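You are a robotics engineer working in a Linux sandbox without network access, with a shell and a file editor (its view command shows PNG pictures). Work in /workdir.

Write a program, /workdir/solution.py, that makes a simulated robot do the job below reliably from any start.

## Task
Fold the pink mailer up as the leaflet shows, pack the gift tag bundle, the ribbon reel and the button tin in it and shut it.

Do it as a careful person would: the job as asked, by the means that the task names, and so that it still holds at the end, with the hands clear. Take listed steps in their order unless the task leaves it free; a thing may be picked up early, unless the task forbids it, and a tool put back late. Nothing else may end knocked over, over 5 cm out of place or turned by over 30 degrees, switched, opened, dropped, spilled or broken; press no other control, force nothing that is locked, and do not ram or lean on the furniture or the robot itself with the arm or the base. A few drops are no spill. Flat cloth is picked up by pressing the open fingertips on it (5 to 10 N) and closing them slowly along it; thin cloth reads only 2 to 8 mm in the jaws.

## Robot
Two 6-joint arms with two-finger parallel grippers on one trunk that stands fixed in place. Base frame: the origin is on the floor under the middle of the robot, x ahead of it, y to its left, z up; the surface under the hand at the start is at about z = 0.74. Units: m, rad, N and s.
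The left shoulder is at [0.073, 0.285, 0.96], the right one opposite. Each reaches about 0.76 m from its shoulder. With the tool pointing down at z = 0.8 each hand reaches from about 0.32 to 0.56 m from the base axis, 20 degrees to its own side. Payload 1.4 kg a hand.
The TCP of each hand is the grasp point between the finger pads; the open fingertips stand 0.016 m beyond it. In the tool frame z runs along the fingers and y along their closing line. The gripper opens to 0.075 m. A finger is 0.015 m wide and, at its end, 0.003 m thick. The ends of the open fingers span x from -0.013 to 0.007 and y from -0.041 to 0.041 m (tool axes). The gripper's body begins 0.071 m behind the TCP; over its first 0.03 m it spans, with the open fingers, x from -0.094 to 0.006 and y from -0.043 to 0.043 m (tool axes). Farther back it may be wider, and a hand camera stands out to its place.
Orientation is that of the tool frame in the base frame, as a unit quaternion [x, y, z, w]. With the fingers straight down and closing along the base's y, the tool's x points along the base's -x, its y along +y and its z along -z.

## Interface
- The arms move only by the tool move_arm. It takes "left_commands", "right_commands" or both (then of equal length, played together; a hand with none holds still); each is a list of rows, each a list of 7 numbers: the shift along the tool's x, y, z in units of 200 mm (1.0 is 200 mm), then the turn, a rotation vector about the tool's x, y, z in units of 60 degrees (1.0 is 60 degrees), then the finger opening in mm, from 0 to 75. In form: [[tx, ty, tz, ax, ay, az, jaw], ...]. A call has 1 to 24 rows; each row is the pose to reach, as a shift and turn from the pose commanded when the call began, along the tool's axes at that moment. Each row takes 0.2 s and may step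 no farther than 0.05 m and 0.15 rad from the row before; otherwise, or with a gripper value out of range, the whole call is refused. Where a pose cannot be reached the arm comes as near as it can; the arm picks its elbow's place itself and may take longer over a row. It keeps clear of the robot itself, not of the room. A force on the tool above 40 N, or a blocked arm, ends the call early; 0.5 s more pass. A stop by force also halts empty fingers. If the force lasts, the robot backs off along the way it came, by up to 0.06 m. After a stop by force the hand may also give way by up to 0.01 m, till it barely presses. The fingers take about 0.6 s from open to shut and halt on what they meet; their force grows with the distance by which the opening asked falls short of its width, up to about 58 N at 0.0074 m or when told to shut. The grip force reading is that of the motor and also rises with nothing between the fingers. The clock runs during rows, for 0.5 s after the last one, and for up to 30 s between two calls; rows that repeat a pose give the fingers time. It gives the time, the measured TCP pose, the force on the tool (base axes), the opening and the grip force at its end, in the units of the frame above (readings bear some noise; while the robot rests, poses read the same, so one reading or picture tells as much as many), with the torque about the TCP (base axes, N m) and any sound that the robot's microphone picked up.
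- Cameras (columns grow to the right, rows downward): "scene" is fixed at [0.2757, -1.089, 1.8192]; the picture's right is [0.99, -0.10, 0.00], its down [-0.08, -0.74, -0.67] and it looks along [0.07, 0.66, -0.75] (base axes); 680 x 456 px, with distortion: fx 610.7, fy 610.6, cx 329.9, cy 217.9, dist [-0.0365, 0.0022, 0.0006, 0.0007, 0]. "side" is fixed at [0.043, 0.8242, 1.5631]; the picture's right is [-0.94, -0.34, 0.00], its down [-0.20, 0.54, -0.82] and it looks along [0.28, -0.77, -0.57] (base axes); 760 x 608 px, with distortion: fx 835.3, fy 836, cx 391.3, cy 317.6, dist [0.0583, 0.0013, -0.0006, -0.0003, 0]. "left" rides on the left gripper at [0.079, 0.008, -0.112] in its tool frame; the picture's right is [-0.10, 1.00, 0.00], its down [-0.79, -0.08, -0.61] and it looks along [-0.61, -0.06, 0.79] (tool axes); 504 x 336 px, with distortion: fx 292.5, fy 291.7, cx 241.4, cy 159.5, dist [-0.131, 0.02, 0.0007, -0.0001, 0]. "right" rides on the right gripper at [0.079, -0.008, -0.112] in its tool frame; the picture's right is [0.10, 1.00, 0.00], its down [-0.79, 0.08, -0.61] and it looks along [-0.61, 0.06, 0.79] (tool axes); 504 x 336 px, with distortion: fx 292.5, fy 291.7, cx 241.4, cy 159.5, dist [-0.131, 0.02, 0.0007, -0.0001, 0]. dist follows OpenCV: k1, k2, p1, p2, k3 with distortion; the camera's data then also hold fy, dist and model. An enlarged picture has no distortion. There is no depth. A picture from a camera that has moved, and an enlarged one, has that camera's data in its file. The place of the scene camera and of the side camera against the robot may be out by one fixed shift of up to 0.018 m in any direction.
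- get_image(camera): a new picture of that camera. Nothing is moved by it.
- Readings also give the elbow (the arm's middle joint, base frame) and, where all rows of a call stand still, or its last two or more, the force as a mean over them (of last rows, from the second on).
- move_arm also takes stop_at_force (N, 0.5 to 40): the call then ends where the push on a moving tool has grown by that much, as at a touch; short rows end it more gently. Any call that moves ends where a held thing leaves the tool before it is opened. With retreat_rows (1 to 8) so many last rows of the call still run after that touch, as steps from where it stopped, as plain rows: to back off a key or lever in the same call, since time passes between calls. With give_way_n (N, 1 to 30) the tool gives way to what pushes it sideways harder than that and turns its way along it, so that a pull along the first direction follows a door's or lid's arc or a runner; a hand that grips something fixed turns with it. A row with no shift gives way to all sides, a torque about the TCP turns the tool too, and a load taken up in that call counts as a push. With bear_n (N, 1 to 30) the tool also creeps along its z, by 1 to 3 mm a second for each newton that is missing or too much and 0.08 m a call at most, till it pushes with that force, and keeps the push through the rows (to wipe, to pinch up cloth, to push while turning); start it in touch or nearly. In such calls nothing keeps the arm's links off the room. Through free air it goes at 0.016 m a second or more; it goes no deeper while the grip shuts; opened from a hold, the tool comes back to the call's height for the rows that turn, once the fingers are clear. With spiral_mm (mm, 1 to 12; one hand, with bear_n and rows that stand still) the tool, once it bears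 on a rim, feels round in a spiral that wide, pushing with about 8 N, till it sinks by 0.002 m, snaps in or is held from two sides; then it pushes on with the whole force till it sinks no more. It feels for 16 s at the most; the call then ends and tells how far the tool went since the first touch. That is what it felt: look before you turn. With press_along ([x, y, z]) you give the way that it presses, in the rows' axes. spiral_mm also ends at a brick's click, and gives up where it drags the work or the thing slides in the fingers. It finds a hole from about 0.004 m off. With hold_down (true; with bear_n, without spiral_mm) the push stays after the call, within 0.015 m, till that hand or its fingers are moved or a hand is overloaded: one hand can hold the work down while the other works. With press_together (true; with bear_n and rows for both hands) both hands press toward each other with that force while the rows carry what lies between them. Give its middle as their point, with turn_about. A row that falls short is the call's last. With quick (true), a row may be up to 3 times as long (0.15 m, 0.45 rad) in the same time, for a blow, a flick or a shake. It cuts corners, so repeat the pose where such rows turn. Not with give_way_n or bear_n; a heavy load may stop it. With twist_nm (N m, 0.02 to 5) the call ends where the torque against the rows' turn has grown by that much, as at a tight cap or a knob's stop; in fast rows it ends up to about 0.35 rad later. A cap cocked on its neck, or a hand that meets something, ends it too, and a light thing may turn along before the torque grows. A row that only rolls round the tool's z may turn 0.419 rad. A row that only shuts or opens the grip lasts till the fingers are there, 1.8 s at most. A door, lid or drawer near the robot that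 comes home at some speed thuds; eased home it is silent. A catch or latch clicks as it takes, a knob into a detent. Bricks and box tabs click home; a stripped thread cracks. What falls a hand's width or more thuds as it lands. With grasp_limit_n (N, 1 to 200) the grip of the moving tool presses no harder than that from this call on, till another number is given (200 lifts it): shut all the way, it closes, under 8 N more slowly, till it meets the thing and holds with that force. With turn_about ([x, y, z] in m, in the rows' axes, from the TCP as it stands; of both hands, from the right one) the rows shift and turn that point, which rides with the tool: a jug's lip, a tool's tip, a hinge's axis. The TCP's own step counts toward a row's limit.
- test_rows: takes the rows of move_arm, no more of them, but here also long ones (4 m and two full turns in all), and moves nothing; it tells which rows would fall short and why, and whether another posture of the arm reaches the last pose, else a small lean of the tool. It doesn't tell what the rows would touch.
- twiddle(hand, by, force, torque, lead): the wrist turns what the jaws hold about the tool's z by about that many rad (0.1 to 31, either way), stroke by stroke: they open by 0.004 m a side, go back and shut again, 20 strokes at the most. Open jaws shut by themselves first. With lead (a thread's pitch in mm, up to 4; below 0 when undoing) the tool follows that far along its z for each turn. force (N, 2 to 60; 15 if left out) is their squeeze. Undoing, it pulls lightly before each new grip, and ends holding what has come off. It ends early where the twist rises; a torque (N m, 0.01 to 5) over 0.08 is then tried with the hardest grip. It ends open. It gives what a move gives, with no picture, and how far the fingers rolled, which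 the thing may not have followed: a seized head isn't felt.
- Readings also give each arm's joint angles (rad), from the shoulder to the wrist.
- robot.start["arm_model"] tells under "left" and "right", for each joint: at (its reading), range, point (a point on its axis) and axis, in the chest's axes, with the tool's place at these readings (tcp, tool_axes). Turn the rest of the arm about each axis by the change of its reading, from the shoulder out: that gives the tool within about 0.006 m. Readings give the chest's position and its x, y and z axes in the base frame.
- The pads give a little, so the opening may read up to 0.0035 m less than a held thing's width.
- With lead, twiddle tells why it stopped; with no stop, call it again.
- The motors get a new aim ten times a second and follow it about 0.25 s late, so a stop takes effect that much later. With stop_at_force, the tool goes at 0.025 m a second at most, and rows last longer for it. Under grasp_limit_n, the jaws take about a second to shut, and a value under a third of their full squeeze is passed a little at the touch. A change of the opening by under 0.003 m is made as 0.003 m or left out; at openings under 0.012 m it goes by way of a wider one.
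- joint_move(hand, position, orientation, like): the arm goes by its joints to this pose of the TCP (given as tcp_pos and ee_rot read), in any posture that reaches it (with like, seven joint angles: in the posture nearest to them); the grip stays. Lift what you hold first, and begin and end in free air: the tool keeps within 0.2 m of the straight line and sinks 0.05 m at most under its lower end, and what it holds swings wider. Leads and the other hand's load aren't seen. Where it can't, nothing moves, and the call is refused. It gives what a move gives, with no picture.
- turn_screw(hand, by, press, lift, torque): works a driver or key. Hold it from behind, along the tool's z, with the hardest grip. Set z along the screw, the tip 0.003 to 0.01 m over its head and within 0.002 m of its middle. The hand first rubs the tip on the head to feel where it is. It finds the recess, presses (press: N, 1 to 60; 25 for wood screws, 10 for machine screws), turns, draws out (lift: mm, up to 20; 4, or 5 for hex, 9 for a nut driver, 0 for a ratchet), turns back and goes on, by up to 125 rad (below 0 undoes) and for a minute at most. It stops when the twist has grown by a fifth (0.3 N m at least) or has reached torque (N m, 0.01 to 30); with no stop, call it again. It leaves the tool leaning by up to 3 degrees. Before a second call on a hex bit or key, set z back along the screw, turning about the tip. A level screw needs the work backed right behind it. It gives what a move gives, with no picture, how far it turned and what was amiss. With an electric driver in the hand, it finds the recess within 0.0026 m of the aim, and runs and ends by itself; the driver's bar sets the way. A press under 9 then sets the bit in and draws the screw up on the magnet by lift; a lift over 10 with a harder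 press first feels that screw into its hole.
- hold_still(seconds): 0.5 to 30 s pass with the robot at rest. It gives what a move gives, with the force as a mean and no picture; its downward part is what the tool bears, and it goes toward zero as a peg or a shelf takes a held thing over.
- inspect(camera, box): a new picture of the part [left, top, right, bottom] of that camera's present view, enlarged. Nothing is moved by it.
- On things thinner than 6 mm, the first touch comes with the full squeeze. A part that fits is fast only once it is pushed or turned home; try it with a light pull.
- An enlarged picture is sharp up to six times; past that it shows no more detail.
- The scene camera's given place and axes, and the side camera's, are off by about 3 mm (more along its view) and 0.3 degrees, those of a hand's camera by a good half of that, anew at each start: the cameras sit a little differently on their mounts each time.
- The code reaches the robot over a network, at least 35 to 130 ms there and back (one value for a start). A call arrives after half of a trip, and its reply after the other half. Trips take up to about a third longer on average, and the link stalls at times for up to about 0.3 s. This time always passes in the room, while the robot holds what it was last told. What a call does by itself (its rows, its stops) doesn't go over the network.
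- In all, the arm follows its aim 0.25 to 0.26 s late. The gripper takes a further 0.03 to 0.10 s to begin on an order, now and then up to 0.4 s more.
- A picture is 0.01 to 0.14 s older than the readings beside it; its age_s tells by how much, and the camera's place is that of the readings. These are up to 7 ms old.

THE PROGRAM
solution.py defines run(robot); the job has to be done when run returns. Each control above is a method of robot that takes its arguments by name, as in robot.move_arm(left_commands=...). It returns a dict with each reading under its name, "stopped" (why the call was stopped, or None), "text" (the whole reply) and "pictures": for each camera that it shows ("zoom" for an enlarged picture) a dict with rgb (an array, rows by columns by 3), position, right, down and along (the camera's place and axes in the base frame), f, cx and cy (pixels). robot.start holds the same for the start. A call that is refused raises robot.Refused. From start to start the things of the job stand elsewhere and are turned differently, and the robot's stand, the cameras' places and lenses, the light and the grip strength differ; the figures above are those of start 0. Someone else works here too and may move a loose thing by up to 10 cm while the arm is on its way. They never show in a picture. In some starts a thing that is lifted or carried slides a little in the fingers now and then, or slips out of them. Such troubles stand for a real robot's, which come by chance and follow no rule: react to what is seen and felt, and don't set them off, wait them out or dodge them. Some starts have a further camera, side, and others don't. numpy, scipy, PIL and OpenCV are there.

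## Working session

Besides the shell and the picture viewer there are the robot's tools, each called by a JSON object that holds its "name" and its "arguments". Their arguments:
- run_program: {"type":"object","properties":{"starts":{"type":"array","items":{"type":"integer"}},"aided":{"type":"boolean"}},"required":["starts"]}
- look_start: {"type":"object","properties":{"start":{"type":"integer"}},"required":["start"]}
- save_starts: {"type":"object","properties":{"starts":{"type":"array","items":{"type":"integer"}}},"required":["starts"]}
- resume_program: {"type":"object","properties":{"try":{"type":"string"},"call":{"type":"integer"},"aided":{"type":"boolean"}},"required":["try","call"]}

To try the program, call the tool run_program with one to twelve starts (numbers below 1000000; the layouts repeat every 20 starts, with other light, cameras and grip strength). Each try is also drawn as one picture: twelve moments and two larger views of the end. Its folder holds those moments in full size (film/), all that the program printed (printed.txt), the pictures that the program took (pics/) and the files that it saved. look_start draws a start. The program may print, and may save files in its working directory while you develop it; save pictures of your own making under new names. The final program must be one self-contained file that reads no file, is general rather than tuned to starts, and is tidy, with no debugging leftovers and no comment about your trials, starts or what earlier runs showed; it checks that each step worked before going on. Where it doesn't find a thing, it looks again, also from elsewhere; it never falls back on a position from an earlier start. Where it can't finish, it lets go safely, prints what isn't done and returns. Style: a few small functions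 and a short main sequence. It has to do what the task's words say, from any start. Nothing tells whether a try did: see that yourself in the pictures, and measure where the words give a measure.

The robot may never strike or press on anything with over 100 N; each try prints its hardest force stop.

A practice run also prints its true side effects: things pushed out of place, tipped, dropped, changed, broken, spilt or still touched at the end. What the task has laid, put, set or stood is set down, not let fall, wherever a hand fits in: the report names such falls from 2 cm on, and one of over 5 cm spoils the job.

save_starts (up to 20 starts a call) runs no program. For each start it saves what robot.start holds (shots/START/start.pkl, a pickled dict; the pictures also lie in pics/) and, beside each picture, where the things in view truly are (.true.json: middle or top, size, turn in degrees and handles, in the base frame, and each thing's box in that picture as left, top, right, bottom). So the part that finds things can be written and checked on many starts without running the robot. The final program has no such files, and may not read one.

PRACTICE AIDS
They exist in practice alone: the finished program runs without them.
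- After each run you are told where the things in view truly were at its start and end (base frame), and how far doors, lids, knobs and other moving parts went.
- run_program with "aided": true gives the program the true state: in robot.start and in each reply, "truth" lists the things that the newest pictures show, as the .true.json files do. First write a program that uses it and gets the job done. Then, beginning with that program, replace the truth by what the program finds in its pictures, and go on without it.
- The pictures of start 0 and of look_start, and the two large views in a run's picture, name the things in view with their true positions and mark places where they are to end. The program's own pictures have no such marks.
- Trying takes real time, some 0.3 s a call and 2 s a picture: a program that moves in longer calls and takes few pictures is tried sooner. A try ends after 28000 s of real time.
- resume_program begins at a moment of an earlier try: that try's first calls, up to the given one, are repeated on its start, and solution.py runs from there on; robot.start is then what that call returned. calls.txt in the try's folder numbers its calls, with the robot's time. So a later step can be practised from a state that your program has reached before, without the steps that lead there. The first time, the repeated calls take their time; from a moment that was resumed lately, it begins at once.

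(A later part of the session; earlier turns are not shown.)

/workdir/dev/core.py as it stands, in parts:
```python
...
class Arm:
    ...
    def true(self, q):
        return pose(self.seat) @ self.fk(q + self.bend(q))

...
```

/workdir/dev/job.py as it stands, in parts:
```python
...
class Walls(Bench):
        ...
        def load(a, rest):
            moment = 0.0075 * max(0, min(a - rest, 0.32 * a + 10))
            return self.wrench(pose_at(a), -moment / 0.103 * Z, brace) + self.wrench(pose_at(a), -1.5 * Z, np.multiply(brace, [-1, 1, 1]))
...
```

```bash
cd /workdir/runs; for s in 99 83 80; do echo == $s; sed -n '/CK ck6/,$p' 078_start$s/log.txt | sed 's/ t[LR]=.*i[LR]=[0-9/]*//' | cut -c1-130; done
```

```text
== 99
 580 CK ck6_580 shut the lid t=705
 584 pinched fold_flap/start_flap R (59 -40 178) e(2 0 2) F(-8 -3 1) w2.0
 594 CK ck6_594 lower_lid t=734
 595 ~lower_lid:1320 R (-12 -31 94) e(0 -6 -1) F(0 -2 6) w30.2
 597 snap lower_lid lid=33 flap=145 (-19.7 -5.8 0.6)
 609 look lower_lid/look (421.9 -6.7 1.0) moved(-19.8 -3.4 0.9) err(-0.1 2.4 0.3) lid=54/33 flap=120/145
 610 ~lower_lid:1325 R (-6 -21 72) e(37 4 22) F(1 -2 13) w56.3
 612 snap lower_lid lid=34 flap=116 (-9.9 0.8 -1.3)
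 613 STOP close/lower_lid stopped in row 6 (right hand): the arm was blocked (hand on 
 636 look shut/look (409.1 -7.2 -1.1) moved(-12.8 -0.3 -2.1) err(0.1 -0.2 0.2) lid=64/14 flap=99/78
 637 ~press_lid:1332 R (-35 2 109) e(-3 2 -1) F(-0 1 3) w0.0
 638 ~press_lid:1333 R (-41 -5 46) e(-9 -5 -10) F(-0 -1 4) w0.0
 639 ~press_lid:1334 R (-42 -11 40) e(-10 -11 -16) F(-2 0 5) w0.0
 640 ~press_lid:1335 R (-29 1 133) e(3 1 3) F(0 -0 -4) w0.0
 645 look close/look (425.8 -9.0 2.8) moved(16.7 -1.5 3.9) err(-1.1 1.2 0.1) lid=16/13 flap=83/84
 647 CK ck6_647 lower_lid t=780
 648 ~lower_lid:1320 R (-11 -27 96) e(1 -2 1) F(0 -2 8) w29.6
 650 snap lower_lid lid=48 flap=132 (6.0 -2.4 -1.1)
 662 look lower_lid/look (432.9 -7.1 3.4) moved(7.2 1.5 0.7) err(1.1 3.9 1.8) lid=48/48 flap=121/132
 663 ~lower_lid:1325 R (-36 -28 51) e(7 -3 2) F(-1 -1 10) w58.3
 665 snap lower_lid lid=91 flap=88 (-5.2 -3.6 -2.8)
 666 ~lower_lid:1326 R (-40 -28 49) e(3 -3 0) F(-3 -3 13) w58.3
 668 snap lower_lid lid=91 flap=88 (-5.2 -3.6 -2.8)
 669 ~lower_lid:1327 R (-56 -71 127) e(1 -1 1) F(-1 1 -5) w58.3
 671 snap lower_lid lid=91 flap=88 (-5.2 -3.6 -2.8)
 684 look close/look (427.9 -11.3 1.0) moved(-5.2 -3.9 -2.4) err(-0.0 -0.2 0.3) lid=110/91 flap=92/88
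 687 snap end lid=91 flap=88 wL=97 wR=nan base=0 (0.0 0.2 -0.3)
 687 CK ck7_687 end t=805
 689 done t=805 real=1718 wL=97 lid=91 front=89 back=91 base=0
== 83
 517 CK ck6_517 shut the lid t=704
 521 pinched fold_flap/start_flap R (56 -39 177) e(-1 1 1) F(-10 -3 -1) w2.1
 531 CK ck6_531 lower_lid t=734
 532 ~lower_lid:1320 R (-11 -31 94) e(1 -6 -2) F(1 -3 7) w30.4
 534 snap lower_lid lid=33 flap=144 (-17.7 -4.2 0.9)
 546 look lower_lid/look (422.8 -4.3 0.8) moved(-18.1 -2.7 0.8) err(-0.4 1.5 -0.1) lid=32/33 flap=98/144
 547 ~lower_lid:1327 R (-45 -70 151) e(-3 -3 -7) F(3 5 -2) w30.7
 549 snap lower_lid lid=11 flap=144 (-36.7 -46.0 0.1)
 562 look close/look (392.0 -52.0 2.5) moved(-31.5 -47.2 1.7) err(-0.2 -0.2 0.5) lid=16/15 flap=85/85 tL=90/83
 564 CK ck6_564 lower_lid t=758
 565 ~lower_lid:1320 R (-12 -26 96) e(2 -1 2) F(-0 -2 8) w30.4
 567 snap lower_lid lid=45 flap=135 (2.1 -0.9 -0.5)
 579 look lower_lid/look (394.4 -50.0 2.0) err(0.3 2.8 0.1) lid=44/45 flap=129/135 tL=90/82
 580 ~lower_lid:1325 R (-31 -22 58) e(13 3 10) F(-2 -2 14) w58.4
 582 snap lower_lid lid=82 flap=97 (0.8 2.2 -2.1)
 583 ~lower_lid:1326 R (-35 -25 55) e(9 -0 6) F(-2 -1 19) w58.8
 585 snap lower_lid lid=82 flap=96 (0.8 2.2 -2.1)
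 586 ~lower_lid:1327 R (-57 -69 125) e(1 1 1) F(-1 1 -4) w58.4
 588 snap lower_lid lid=48 flap=85 (-10.5 -6.4 -5.1)
 593 look close/look (384.6 -56.9 -3.2) moved(-10.0 -6.6 -5.2) err(0.4 -0.1 -0.2) lid=113/48 flap=93/85
 596 snap end lid=48 flap=85 wL=97 wR=96 base=0 (-0.4 0.1 0.2)
 596 CK ck7_596 end t=782
 598 done t=782 real=1698 feR=89 oL=90 feL=89 lid=48 flap=85 back=91 base=0
== 80
 501 CK ck6_501 shut the lid t=682
 505 pinched fold_flap/start_flap R (59 -39 174) e(2 1 -2) F(3 1 -0) w2.0
 515 CK ck6_515 lower_lid t=711
 516 ~lower_lid:1320 R (-10 -29 95) e(3 -4 0) F(1 -1 7) w31.4
 518 snap lower_lid lid=36 flap=143 (-11.8 -2.4 0.2)
 530 look lower_lid/look (429.8 -3.4 0.5) moved(-12.0 -2.3 0.4) err(-0.2 0.1 0.2) lid=37/36 flap=118/143 tL=90/81
 531 ~lower_lid:1327 R (-54 -69 150) e(-3 -2 -5) F(3 4 -3) w31.4
 533 snap lower_lid lid=13 flap=142 (-39.4 -45.0 0.8)
 546 look close/look (394.7 -49.2 2.1) moved(-35.5 -45.5 1.6) err(-0.5 0.5 -0.2) lid=18/17 flap=83/84
 548 CK ck6_548 lower_lid t=733
 549 ~lower_lid:1320 R (-12 -28 96) e(1 -3 2) F(1 -2 7) w30.7
 551 snap lower_lid lid=44 flap=135 (-0.5 -1.5 0.2)
 555 look lower_lid/look (393.8 -50.6 2.3) err(-0.5 0.2 -0.0) lid=45/44 flap=127/135
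 556 ~lower_lid:1325 R (-36 -26 57) e(7 -1 9) F(-4 -3 16) w58.0
 558 snap lower_lid lid=83 flap=96 (-4.6 -1.0 0.0)
 559 ~lower_lid:1326 R (-38 -28 56) e(6 -3 7) F(-3 -2 20) w58.2
 561 snap lower_lid lid=83 flap=95 (-4.6 -1.0 0.0)
 562 ~lower_lid:1327 R (-58 -69 127) e(-1 1 2) F(-0 2 -4) w58.1
 564 snap lower_lid lid=48 flap=84 (-10.7 -5.8 -3.0)
 569 look close/look (383.1 -57.3 -1.3) moved(-10.9 -6.4 -3.5) err(-0.1 -0.6 -0.6) lid=47/48 flap=84/84
 571 CK ck6_571 lower_lid t=755
 572 ~lower_lid:1320 R (-16 -26 92) e(0 -1 0) F(1 -1 4) w31.4
 574 snap lower_lid lid=61 flap=83 (26.9 8.3 3.6)
 586 look lower_lid/look (410.4 -49.6 2.3) moved(27.1 8.3 3.5) err(0.2 -0.0 -0.0) lid=61/61 flap=84/83 tL=90/81
 587 ~lower_lid:1325 R (-37 -29 55) e(6 -4 6) F(-3 -1 15) w57.6
 589 snap lower_lid lid=85 flap=56 (10.0 3.7 2.0)
 590 ~lower_lid:1326 R (-39 -29 53) e(4 -4 3) F(-4 -2 22) w57.8
 592 snap lower_lid lid=86 flap=44 (10.0 3.7 2.0)
 593 ~lower_lid:1327 R (-56 -68 129) e(1 2 3) F(-2 1 -4) w57.8
 595 snap lower_lid lid=51 flap=66 (5.8 -0.2 1.0)
 600 look close/look (416.5 -49.2 3.1) moved(6.1 0.1 0.9) err(0.3 0.3 -0.2) lid=51/51 flap=67/66
 602 CK ck6_602 lower_lid t=780
 603 ~lower_lid:1320 R (-20 -26 88) e(-3 -1 -3) F(-1 -0 4) w30.8
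 605 snap lower_lid lid=52 flap=84 (35.2 8.9 9.2)
 617 look lower_lid/look (450.7 -37.7 12.4) moved(34.8 9.7 9.2) err(-0.3 0.8 0.1) lid=53/52 flap=84/84
 618 ~lower_lid:1325 R (-59 -30 33) e(-15 -5 -16) F(-0 1 3) w58.3
 620 snap lower_lid lid=49 flap=83 (33.9 3.3 10.9)
 621 ~lower_lid:1326 R (-59 -31 33) e(-16 -6 -16) F(-0 1 1) w58.3
 623 snap lower_lid lid=49 flap=83 (33.9 3.3 10.9)
 624 ~lower_lid:1327 R (-56 -69 128) e(1 1 2) F(-1 1 -4) w58.3
 626 snap lower_lid lid=45 flap=83 (35.1 4.0 10.9)
 639 look close/look (484.3 -26.6 23.2) moved(35.2 3.6 10.8) err(0.1 -0.4 -0.1) lid=45/45 flap=84/83
 642 snap end lid=45 flap=83 wL=98 wR=95 base=0 (-0.1 0.4 0.1)
 644 FAILED the lid does not stay shut @ shut/shut t=806 real=1726 flap=83 lid=45 base=0
```

```bash
cd /workdir/runs; f(){ sed 's/ t[LR]=[0-9/]* i[LR]=[0-9/]*//g' | cut -c1-150; }; sed -n '/CK ck4/,$p' 078_start82/log.txt | f | head -32; echo; cat 078_start87/log.txt | f | grep -v "reel\|tin" | head -30; echo;  sed -n '/CK ck1/,$p' 078_start98/log.txt | f | head -48
```

```text
 355 CK ck4_355 pack the things t=480
 362 look hold/look (413.1 -0.9 -40.7) err(-0.5 -0.5 -0.1) back=89/89 tL=90/81
 369 look pack/look (412.3 -2.6 -40.9) err(-1.3 0.6 0.6)
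 374 thing find tag 0.92 (384.0 330.0 81.0) (393.0 335.0 82) z8
 374 thing find reel 0.69 False (446.0 -316.0 79) z8
 374 thing find tin 0.88 (327.0 -350.0 0.0) (340.0 -343.0 172) z8
 379 thing find reel 0.56 False (446.0 -316.0 79) z8
 384 thing find reel 0.44 False (446.0 -316.0 79) z8
 389 thing find reel 0.45 False (446.0 -316.0 79) z8
 394 thing find reel 0.82 (429.0 -325.0 0.0) (446.0 -316.0 79) z8
 396 thing sight tag 0.86 (385.0 331.0 81.0) (393.0 335.0 82) z8
 404 ~put_in:1477 L (-9 -2 79) e(1 -2 -1) F(-2 -0 -1) w36.0
 405 ~put_in:1479 L (-8 0 80) e(2 0 0) F(8 1 -2) w36.0
 406 ~put_in:1480 L (-1 0 9) e(2 0 3) F(-4 -1 4) w36.0
 407 ~put_in:1481 L (-1 -0 9) e(2 -0 2) F(-4 -0 3) w36.0
 408 ~put_in:1481 L (-1 -1 9) e(2 -1 2) F(-3 -1 4) w36.0
 409 HEARD put_in/jaws left hand out of reach, approached as far as the arm can row 1 (row 1: the arm can't take that pose from this posture; short by
 425 look pack/look (412.8 -2.0 -40.9) err(-1.2 1.4 0.6)
 430 thing find tag 0.69 False (423.0 1.0 -40) z11
 430 thing find reel 0.69 False (446.0 -316.0 79) z8
 430 thing find tin 0.88 (327.0 -350.0 0.0) (340.0 -343.0 172) z8
 435 thing find tag 0.58 False (423.0 1.0 -40) z11
 435 thing find reel 0.44 False (446.0 -316.0 79) z8
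 440 thing find tag 0.68 False (423.0 1.0 -40) z11
 440 thing find reel 0.44 False (446.0 -316.0 79) z8
 445 thing find tag 0.71 False (423.0 1.0 -40) z11
 445 thing find reel 0.45 False (446.0 -316.0 79) z8
 450 thing find tag 0.59 False (423.0 1.0 -40) z11
 450 thing find reel 0.82 (428.0 -325.0 0.0) (446.0 -316.0 79) z8
 455 thing find tag 0.71 (410.0 -3.0 -42.0) (423.0 1.0 -40) z11
 459 look hold/look (412.5 -3.9 -40.9) err(-0.2 -0.2 0.6) front=89/90 back=89/?
 462 pinched hold/hold R (-51 -38 29) e(1 4 3) F(1 2 2) w2.3

  14 survey 1 [0.3 0.7 1.1 0.5 1.4 0.7] [([-0.5, -0.2, -0.0, -3.5, -0.7, 0.7], [-12.0, 1.0, 3.0]), ([-0.9, -0.5, -0.1, 1.3, -2.2, -0.2], [11.0, -1.0, 
  17 align (445.4 -230.5 -9.1) true (439.0 -230.0 -9.0) {'scene': [-2.0, 4.0, -6.0], 'side': [0.0, 0.0, 0.0]}
  26 thing find tag 0.79 False (649.0 13.0 -175) z8
  31 thing find tag 0.83 (636.0 32.0 -174.0) (649.0 13.0 -175) z8
  33 thing sight tag 0.84 (655.0 12.0 -177.0) (649.0 13.0 -175) z8
  35 thing sight tag 0.83 (654.0 12.0 -177.0) (649.0 13.0 -175) z8
  47 thing find tag 0.80 False (642.0 23.0 -174) z8
  52 thing find tag 0.83 (632.0 39.0 -174.0) (642.0 23.0 -174) z8
  54 thing sight tag 0.85 (648.0 21.0 -174.0) (642.0 23.0 -174) z8
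  56 thing sight tag 0.85 (647.0 22.0 -174.0) (642.0 23.0 -174) z8
  66 thing find tag 0.79 False (637.0 28.0 -171) z8
  71 thing find tag 0.83 (634.0 15.0 -171.0) (637.0 28.0 -171) z8
  73 thing sight tag 0.85 (642.0 26.0 -171.0) (637.0 28.0 -171) z8
  83 thing find tag 0.61 False (630.0 36.0 -169) z8
  88 thing find tag 0.84 (620.0 52.0 -171.0) (630.0 36.0 -169) z8
  90 thing sight tag 0.86 (636.0 34.0 -168.0) (630.0 36.0 -169) z8
  92 thing sight tag 0.84 (636.0 35.0 -171.0) (630.0 36.0 -169) z8
 103 thing find tag 0.50 False (622.0 63.0 -162) z18
 108 thing find tag 0.60 False (622.0 63.0 -162) z18
 113 thing find tag 0.62 False (622.0 63.0 -162) z18
 118 thing find tag 0.58 False (622.0 63.0 -162) z18
 123 thing find tag 0.62 False (622.0 63.0 -162) z18
 128 thing find tag 0.59 False (622.0 63.0 -162) z18
 131 FAILED the gift tag bundle is not in sight @ lay_out/make_room/clear/find t=151 real=265 feR=-0 front=0 oR=-0 tR=-0 iR=-0 beR=0 feL=-0 back=-0 oL

 116 CK ck1_116 fold the front and back walls t=111
 121 look drag/look (281.5 3.0 2.6) err(-0.0 -0.2 -0.0)
 132 look drag/look (304.7 -3.4 39.8) moved(-12.3 9.0 -6.7) err(-0.5 -0.7 0.2)
 134 ~flip_front:1002 L (-74 -24 25) e(1 3 -3) F(-0 -1 2) w71.9
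 138 look flip_front/look (303.8 -3.6 39.8) err(-1.3 -0.3 0.2)
 139 ~flip_front:1004 L (-76 -25 11) e(-1 2 -2) F(-0 2 4) w71.9
 140 ~flip_front:1005 L (-72 -27 12) e(3 -0 -2) F(-0 -1 -4) w71.9
 141 ~flip_front:1005 L (-75 -27 14) e(0 -0 1) F(1 3 -3) w71.9
 142 ~flip_front:1006 L (-75 -27 5) e(-0 -0 6) F(1 -2 7) w71.9
 143 ~flip_front:1007 L (-78 -26 1) e(-3 1 2) F(3 1 23) w71.6
 144 ~flip_front:1008 L (-77 -27 1) e(-2 0 2) F(0 -1 25) w64.7
 145 ~flip_front:1010 L (-62 -26 12) e(4 1 -5) F(-0 3 19) w38.6
 146 ~flip_front:1011 L (-66 -27 14) e(0 0 -3) F(1 3 19) w46.1
 147 ~flip_front:1012 L (-75 -30 90) e(-4 -3 2) F(-0 -0 -4) w47.0
 152 look flip_front/look (301.8 -5.7 39.3) err(-0.7 0.3 -0.3) front=12/12
 153 ~raise_base:1030 L (88 50 31) e(-2 10 -4) F(0 -1 3) w0.0
 154 ~raise_base:1031 L (91 37 8) e(1 -3 3) F(0 -1 4) w0.0
 155 ~raise_base:1032 L (89 42 3) e(-1 2 -2) F(1 3 22) w0.0
 156 HEARD fold_walls/raise_base right hand out of reach, approached as far as the arm can row 22 (row 22: the arm would meet the robot's body; short 
 172 look fold_walls/look (302.3 -6.1 39.3) err(-0.6 -0.3 -0.3) base=-0/0 back=0/0
 173 ~raise_base:1030 L (88 50 30) e(-2 10 -5) F(-0 -1 3) w0.0
 174 ~raise_base:1031 L (91 40 6) e(1 0 1) F(1 -0 4) w0.0
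 175 ~raise_base:1032 L (91 44 4) e(1 4 -1) F(-1 4 17) w0.0
 176 ~raise_base:1033 R (-118 -26 29) e(-2 -1 4) F(1 -1 2) w0.0
 177 ~raise_base:1034 R (-111 -25 8) e(2 -0 3) F(0 0 3) w0.0
 179 ~raise_base:1037 R (53 -28 154) e(24 -3 12) F(-8 0 -3) w0.0
 180 ~raise_base:1038 R (-71 -70 152) e(4 0 2) F(-6 4 -2) w0.0
 181 ~raise_base:1039 L (91 35 123) e(1 -5 3) F(2 1 -6) w0.0
 186 look raise_base/look (302.4 -6.4 39.3) err(-0.7 -0.5 -0.3) base=-0/0 front=13/? back=1/0
 187 ~raise_base:1030 L (91 41 33) e(1 1 -2) F(0 0 3) w0.0
 188 ~raise_base:1031 L (90 37 8) e(0 -3 3) F(-0 0 4) w0.0
 189 ~raise_base:1032 L (90 43 3) e(0 3 -2) F(1 0 19) w0.0
 190 HEARD fold_walls/raise_base right hand out of reach, approached as far as the arm can row 10 (row 10: the arm would meet the robot's body; short 
 206 look fold_walls/look (302.5 -6.5 39.3) err(-0.7 -0.6 -0.3) base=-0/0 back=1/0
 208 FAILED the back crease does not give @ fold_walls t=224 real=400 beL=0 iR=0 tR=1 wL=0 oL=0 tL=0 oR=0 iL=0 feR=0 back=0 lid=0 base=0
```

```bash
cd /workdir/runs; grep "409 HEARD" 078_start82/log.txt | cut -c100-300; for s in 80 82 83 85 89 93 94 99; do echo "== $s: $(grep -c 'look drag' 078_start$s/log.txt) $(grep 'look drag.*moved' 078_start$s/log.txt | sed 's/.*look (/(/; s/ err.*//' | tr '\n' ' ')"; grep "look flip_front.*front=\|look raise_base\|raise_base:1034\|HEARD.*reach\|STOP\|covered\|look fold_wing\|look fold_side" 078_start$s/log.txt | sed 's/ t[LR]=90[0-9/]* i[LR]=90[0-9/]*//g; s/look (.*err([^)]*)//; s/^ *[0-9]* //; s/look //; s/~raise_base:1034/tip/' | cut -c1-90 | tr '\n' ';'; echo; done
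```

```text
rm can't take that pose from this posture; short by 0.0 m and
== 80: 4 (365.0 -13.2 -2.4) moved(-16.9 -16.2 2.1) (370.9 -1.9 -2.9) moved(-10.1 -3.4 1.0) 
flip_front/ front=8/?;flip_front/ front=16/?;tip R (-112 -22 7) e(1 3 2) F(-0 2 4) w0.0;raise_base/ base=36/36 front=19/19 back=36/?;STOP lock_tab/roll stopped in row 6 (right hand): the held thing left the tool;;fold_side/ back=88/88 oR=88/? tR=91/? iR=90/?;STOP lock_tab/roll stopped in row 6 (left hand): the held thing left the tool; ;fold_side/ back=89/89 oL=89/? tL=81/? iL=88/?;covered 2596 tag(5 -1 11) reel(268 -261 8) tin(348 -397 8);covered 4840 tag(6 -2 11) reel(-6 41 11) tin(350 -398 8);covered 6704 tag(5 -1 11) reel(-6 42 11) tin(-5 -49 11);fold_wing/ lid=-1/-2 wL=99/98;fold_wing/ lid=-1/-2 wR=97/98;
== 82: 6 (306.7 -5.1 -2.4) moved(-9.2 -4.4 0.1) (329.3 2.8 33.5) moved(-8.9 13.2 -10.4) (333.5 1.2 43.5) moved(-6.6 8.3 -0.1) 
flip_front/ front=13/14;tip R (-110 -27 7) e(3 -2 2) F(1 -1 4) w0.0;raise_base/ base=37/38 front=15/16 back=36/?;STOP lock_tab/roll stopped in row 6 (right hand): the held thing left the tool;;fold_side/ back=88/88 beL=94/88 oR=88/? tR=85/? iR=89/?;STOP lock_tab/roll stopped in row 6 (left hand): the held thing left the tool; ;fold_side/ back=89/89 oL=90/? tL=81/? iL=88/?;HEARD put_in/jaws left hand out of reach, approached as far as the arm can row 1 (row 1: t;
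== 83: 2 (381.3 8.9 -2.0) moved(-8.2 5.6 0.8) 
flip_front/ front=13/?;tip R (-111 -21 8) e(2 4 3) F(-1 1 4) w0.0;raise_base/ base=38/38 front=16/16 back=38/?;STOP lock_tab/roll stopped in row 6 (right hand): the held thing left the tool;;fold_side/ back=89/88 beL=68/86 oR=88/? tR=85/86 iR=89/93;STOP lock_tab/roll stopped in row 6 (left hand): the held thing left the tool; ;fold_side/ back=89/89 oL=92/? tL=83/83 iL=89/96;covered 2640 tag(-8 -3 11) reel(169 -306 8) tin(289 -190 8);covered 4216 tag(-7 -4 11) reel(-6 38 19) tin(289 -189 8);covered 6120 tag(-7 -4 11) reel(-6 38 19) tin(-3 -51 11);fold_wing/ lid=-1/-2 wL=97/97;fold_wing/ lid=1/-2 wR=96/98;
== 85: 8 (315.5 -22.9 5.9) moved(-9.7 -24.4 8.8) (320.2 -3.9 -0.8) moved(-8.6 -1.3 1.3) (351.1 7.0 34.4) moved(-1.0 13.6 -9.6) (360.5 16.3 40.8) moved(8.5 8.6 -2.2) 
flip_front/ front=9/10;tip R (-114 -27 5) e(-1 -2 0) F(-8 -0 5) w0.0;raise_base/ base=39/39 front=13/13 back=38/?;STOP lock_tab/roll stopped in row 6 (right hand): the held thing left the tool;;fold_side/ back=88/89 oR=87/? tR=82/? iR=89/89;STOP lock_tab/roll stopped in row 6 (left hand): the held thing left the tool; ;STOP lock_tab/roll stopped in row 1 (left hand): the held thing left the tool; ;fold_side/ back=89/89 oL=89/? tL=89/83 iL=90/96;covered 2468 tag(-9 -1 11) reel(313 -476 8) tin(410 -263 8);covered 4760 tag(-9 -1 11) reel(-5 44 11) tin(409 -269 8);covered 6692 tag(-9 -1 11) reel(-5 44 11) tin(-3 -48 11);fold_wing/ lid=-1/-2 wL=98/97;fold_wing/ lid=-1/-1 wR=97/98;
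== 89: 6 (422.4 22.5 -16.7) moved(-13.3 20.4 -14.0) (422.9 7.0 -8.3) moved(-15.6 3.9 -4.5) (426.4 1.6 -5.3) moved(-12.2 1.0 -1.5) 
flip_front/ front=2/?;flip_front/ front=4/?;STOP flip_front/jaws stopped in row 1 (right hand): the force on the tool passed its limit;flip_front/ front=13/?;tip R (-115 -21 7) e(-2 4 2) F(-3 -3 4) w0.0;raise_base/ base=37/37 front=17/17 back=37/?;STOP lock_tab/roll stopped in row 6 (right hand): the held thing left the tool;;fold_side/ back=88/89 oR=89/? tR=90/? iR=90/99;STOP lock_tab/roll stopped in row 6 (left hand): the held thing left the tool; ;fold_side/ back=89/89 oL=91/? tL=89/93 iL=90/86;covered 2648 tag(1 -0 11) reel(184 -270 8) tin(266 -211 8);covered 4780 tag(1 -0 11) reel(-7 45 11) tin(266 -209 8);covered 6592 tag(2 1 11) reel(-6 45 11) tin(-4 -41 11);fold_wing/ lid=-1/-2 wL=97/98;fold_wing/ lid=-1/-2 wR=96/98;
== 93: 2 (382.9 4.6 -8.6) moved(-3.9 3.9 -5.5) 
STOP fold_walls/flip_front stopped in row 13 (right hand): the force on the tool passed it;tip R (-111 -24 6) e(2 1 1) F(1 1 4) w0.0;raise_base/ base=37/37 front=13/13 back=36/?;STOP lock_tab/roll stopped in row 6 (right hand): the held thing left the tool;;fold_side/ back=88/88 oR=89/? tR=85/? iR=89/?;fold_side/ back=89/89 oL=90/? tL=86/95 iL=89/84;covered 1876 tag(-4 -1 11) reel(179 -279 8) tin(267 -213 8);covered 3800 tag(-4 -1 11) reel(-6 45 11) tin(264 -216 8);covered 5732 tag(-4 -2 11) reel(-5 45 11) tin(-5 -46 11);fold_wing/ lid=-1/-2 wL=97/98;fold_wing/ lid=-0/-2 wR=98/98;
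== 94: 8 (403.0 -25.7 4.4) moved(-19.4 -27.4 7.6) (408.9 -5.1 -0.1) moved(-16.4 -6.5 4.3) (413.0 1.4 -3.6) moved(-13.2 -0.0 1.6) (414.3 0.6 -3.7) moved(-12.3 0.1 0.5) 
flip_front/ front=0/?;flip_front/ front=11/?;tip R (-114 -23 6) e(-1 2 1) F(-3 -2 3) w0.0;raise_base/ base=38/38 front=14/14 back=39/?;STOP lock_tab/roll stopped in row 6 (right hand): the held thing left the tool;;fold_side/ back=88/89 oR=86/? tR=84/? iR=91/91;STOP lock_tab/roll stopped in row 6 (left hand): the held thing left the tool; ;fold_side/ back=89/89 oL=93/90 tL=88/84 iL=90/95;covered 2532 tag(3 -0 11) reel(326 -296 8) tin(189 -309 8);covered 3748 tag(5 5 21) reel(-6 39 11) tin(191 -308 8);covered 5568 tag(6 5 21) reel(-6 39 11) tin(-3 -53 11);fold_wing/ lid=-1/-2 tL=90/84 wL=98/97;fold_wing/ lid=0/-2 tL=90/84 wR=98/98;
== 99: 2 (383.6 9.5 -2.3) moved(-9.2 6.3 0.0) 
HEARD flip_front/jaws right hand out of reach, approached as far as the arm can row 1 (row;tip R (-112 -22 6) e(1 3 1) F(-1 0 6) w0.0;raise_base/ base=38/39 front=15/15 back=38/?;STOP lock_tab/roll stopped in row 6 (right hand): the held thing left the tool;;fold_side/ back=88/89 oR=88/? tR=86/88 iR=89/91;STOP lock_tab/roll stopped in row 6 (left hand): the held thing left the tool; ;fold_side/ back=89/89 oL=88/90 tL=83/89 iL=89/90;covered 2648 tag(-4 -1 11) reel(122 -324 8) tin(280 -198 8);covered 4764 tag(-3 -1 11) reel(-4 47 11) tin(281 -196 8);covered 6576 tag(-3 -1 11) reel(-4 47 11) tin(-2 -44 11);fold_wing/ lid=-0/-2 wL=99/97;fold_wing/ lid=0/-2 wR=97/97;STOP close/lower_lid stopped in row 6 (right hand): the arm was blocked (hand on ;
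```

```bash
cd /workdir; python3 - <<'EOF'
import json,glob,numpy as np
for s in range(20):
    T={}
    for f in glob.glob('shots/%d/pics/*.true.json'%s)+glob.glob('shots/%d/*.true.json'%s):
        d=json.load(open(f));d=d['things'] if isinstance(d,dict) and 'things' in d else d
        for t in d: T[t['name']]=t
    o='%2d '%s
    for n in('gift tag bundle','ribbon reel','button tin'):
        if n in T:
            c=T[n]['centre'];sg=1 if c[1]>0 else -1;d=np.array([c[0]-.06,c[1]-.3*sg])
            o+='| %s (%3.0f %4.0f) r%.2f'%(n.split()[1],c[0]*1e3,c[1]*1e3,np.linalg.norm(d))+(' rel%4.0f'%((T[n]['yaw']-np.degrees(np.arctan2(d[1],d[0]))+90)%180-90) if 'tag' in n else '')
    print(o)
EOF
cd runs; for d in 07[3458]_start*; do grep "thing sight\|thing find" $d/log.txt | awk -v d=$d '{n=$4; split($0,a,"("); t=a[length(a)]; split(t,b," "); if($3=="sight"){p[n]=b[1]" "b[2]} else if(p[n]!=""){ print d,n,p[n],"->",b[1],b[2]; p[n]=""}}'; done | awk '{s=($4>0)?300:-300; r=sqrt(($3-60)^2+($4-s)^2); m=sqrt(($6-$3)^2+($7-$4)^2); if(r>480) printf "%s r=%.0f moved=%.0f\n",$0,r,m}'
```

```text
 0 | tag (321  162) r0.30 rel -68| reel (456 -371) r0.40| tin (429 -527) r0.43
 1 | tag (417  226) r0.36 rel  26| reel (456 -340) r0.40| tin (591 -317) r0.53
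 2 | tag (275  243) r0.22 rel -83| reel (437 -261) r0.38| tin (340 -343) r0.28
 3 | tag (385  432) r0.35 rel -32| reel (351 -343) r0.29| tin (357 -256) r0.30
 4 | tag (567  125) r0.54 rel  17| reel (420 -372) r0.37| tin (452 -490) r0.44
 5 | tag (496  128) r0.47 rel  32| reel (336 -568) r0.38| tin (550 -472) r0.52
 6 | tag (388   77) r0.40 rel  24| reel (343 -409) r0.30| tin (423 -360) r0.37
 7 | tag (649   13) r0.66 rel  31| reel (337 -422) r0.30| tin (465 -520) r0.46
 8 | tag (633  280) r0.57 rel  -5| reel (592 -249) r0.53| tin (410 -328) r0.35
 9 | tag (577  423) r0.53 rel -88| reel (420 -248) r0.36| tin (509 -257) r0.45
10 | tag (481  214) r0.43 rel  86| reel (518 -230) r0.46| tin (461 -326) r0.40
11 | tag (522  272) r0.46 rel  12| reel (521 -421) r0.48| tin (308 -310) r0.25
12 | tag (373  300) r0.31 rel -13| reel (617 -293) r0.56| tin (396 -285) r0.34
13 | tag (508  306) r0.45 rel  59| reel (377 -276) r0.32| tin (462 -257) r0.40
14 | tag (508  200) r0.46 rel -38| reel (472 -445) r0.44| tin (360 -365) r0.31
15 | tag (433  305) r0.37 rel -82| reel (457 -144) r0.43| tin (476 -279) r0.42
16 | tag (528  182) r0.48 rel -51| reel (420 -431) r0.38| tin (571 -375) r0.52
17 | tag (631  214) r0.58 rel  83| reel (407 -301) r0.35| tin (663 -326) r0.60
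18 | tag (354  294) r0.29 rel -39| reel (241 -234) r0.19| tin (258 -353) r0.20
19 | tag (468  291) r0.41 rel -15| reel (290 -251) r0.24| tin (565 -272) r0.51
073_start24 tag 567.0 125.0 -> 519.0 324.0 r=536 moved=205
073_start27 tag 649.0 14.0 -> 649.0 14.0 r=655 moved=0
073_start27 tag 649.0 14.0 -> 649.0 14.0 r=655 moved=0
073_start27 tag 649.0 14.0 -> 649.0 15.0 r=655 moved=1
073_start27 tag 649.0 15.0 -> 649.0 15.0 r=654 moved=0
073_start27 tag 649.0 15.0 -> 649.0 15.0 r=654 moved=0
073_start27 tag 649.0 15.0 -> 649.0 16.0 r=654 moved=1
073_start29 tag 577.0 423.0 -> 577.0 423.0 r=531 moved=0
073_start29 tag 577.0 423.0 -> 569.0 422.0 r=531 moved=8
073_start29 tag 569.0 422.0 -> 569.0 422.0 r=523 moved=0
074_start47 tag 649.0 13.0 -> 644.0 36.0 r=655 moved=24
074_start49 tag 577.0 423.0 -> 485.0 258.0 r=531 moved=189
074_start49 reel 463.0 36.0 -> 463.0 36.0 r=482 moved=0
074_start49 reel 463.0 36.0 -> 463.0 36.0 r=482 moved=0
074_start49 reel 463.0 36.0 -> 463.0 36.0 r=482 moved=0
074_start49 reel 463.0 36.0 -> 463.0 36.0 r=482 moved=0
074_start49 reel 463.0 36.0 -> 463.0 36.0 r=482 moved=0
074_start57 tag 631.0 214.0 -> 473.0 332.0 r=577 moved=197
075_start64 tag 567.0 125.0 -> 615.0 196.0 r=536 moved=86
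075_start64 tag 615.0 196.0 -> 462.0 333.0 r=565 moved=205
075_start67 tag 649.0 14.0 -> 649.0 14.0 r=655 moved=0
075_start67 tag 649.0 14.0 -> 649.0 14.0 r=655 moved=0
075_start67 tag 649.0 14.0 -> 649.0 14.0 r=655 moved=0
075_start67 tag 649.0 14.0 -> 649.0 14.0 r=655 moved=0
075_start67 tag 649.0 14.0 -> 649.0 14.0 r=655 moved=0
075_start67 tag 649.0 14.0 -> 649.0 14.0 r=655 moved=0
075_start67 tag 649.0 14.0 -> 649.0 14.0 r=655 moved=0
075_start68 reel 592.0 -249.0 -> 530.0 -324.0 r=534 moved=97
075_start79 tin 565.0 -272.0 -> 506.0 -333.0 r=506 moved=85
078_start87 tag 649.0 13.0 -> 642.0 23.0 r=655 moved=12
078_start87 tag 642.0 23.0 -> 637.0 28.0 r=645 moved=7
078_start87 tag 637.0 28.0 -> 630.0 36.0 r=638 moved=11
078_start87 tag 630.0 36.0 -> 622.0 63.0 r=628 moved=28
078_start89 tag 577.0 423.0 -> 485.0 253.0 r=531 moved=193
078_start99 tin 565.0 -272.0 -> 504.0 -331.0 r=506 moved=85
```

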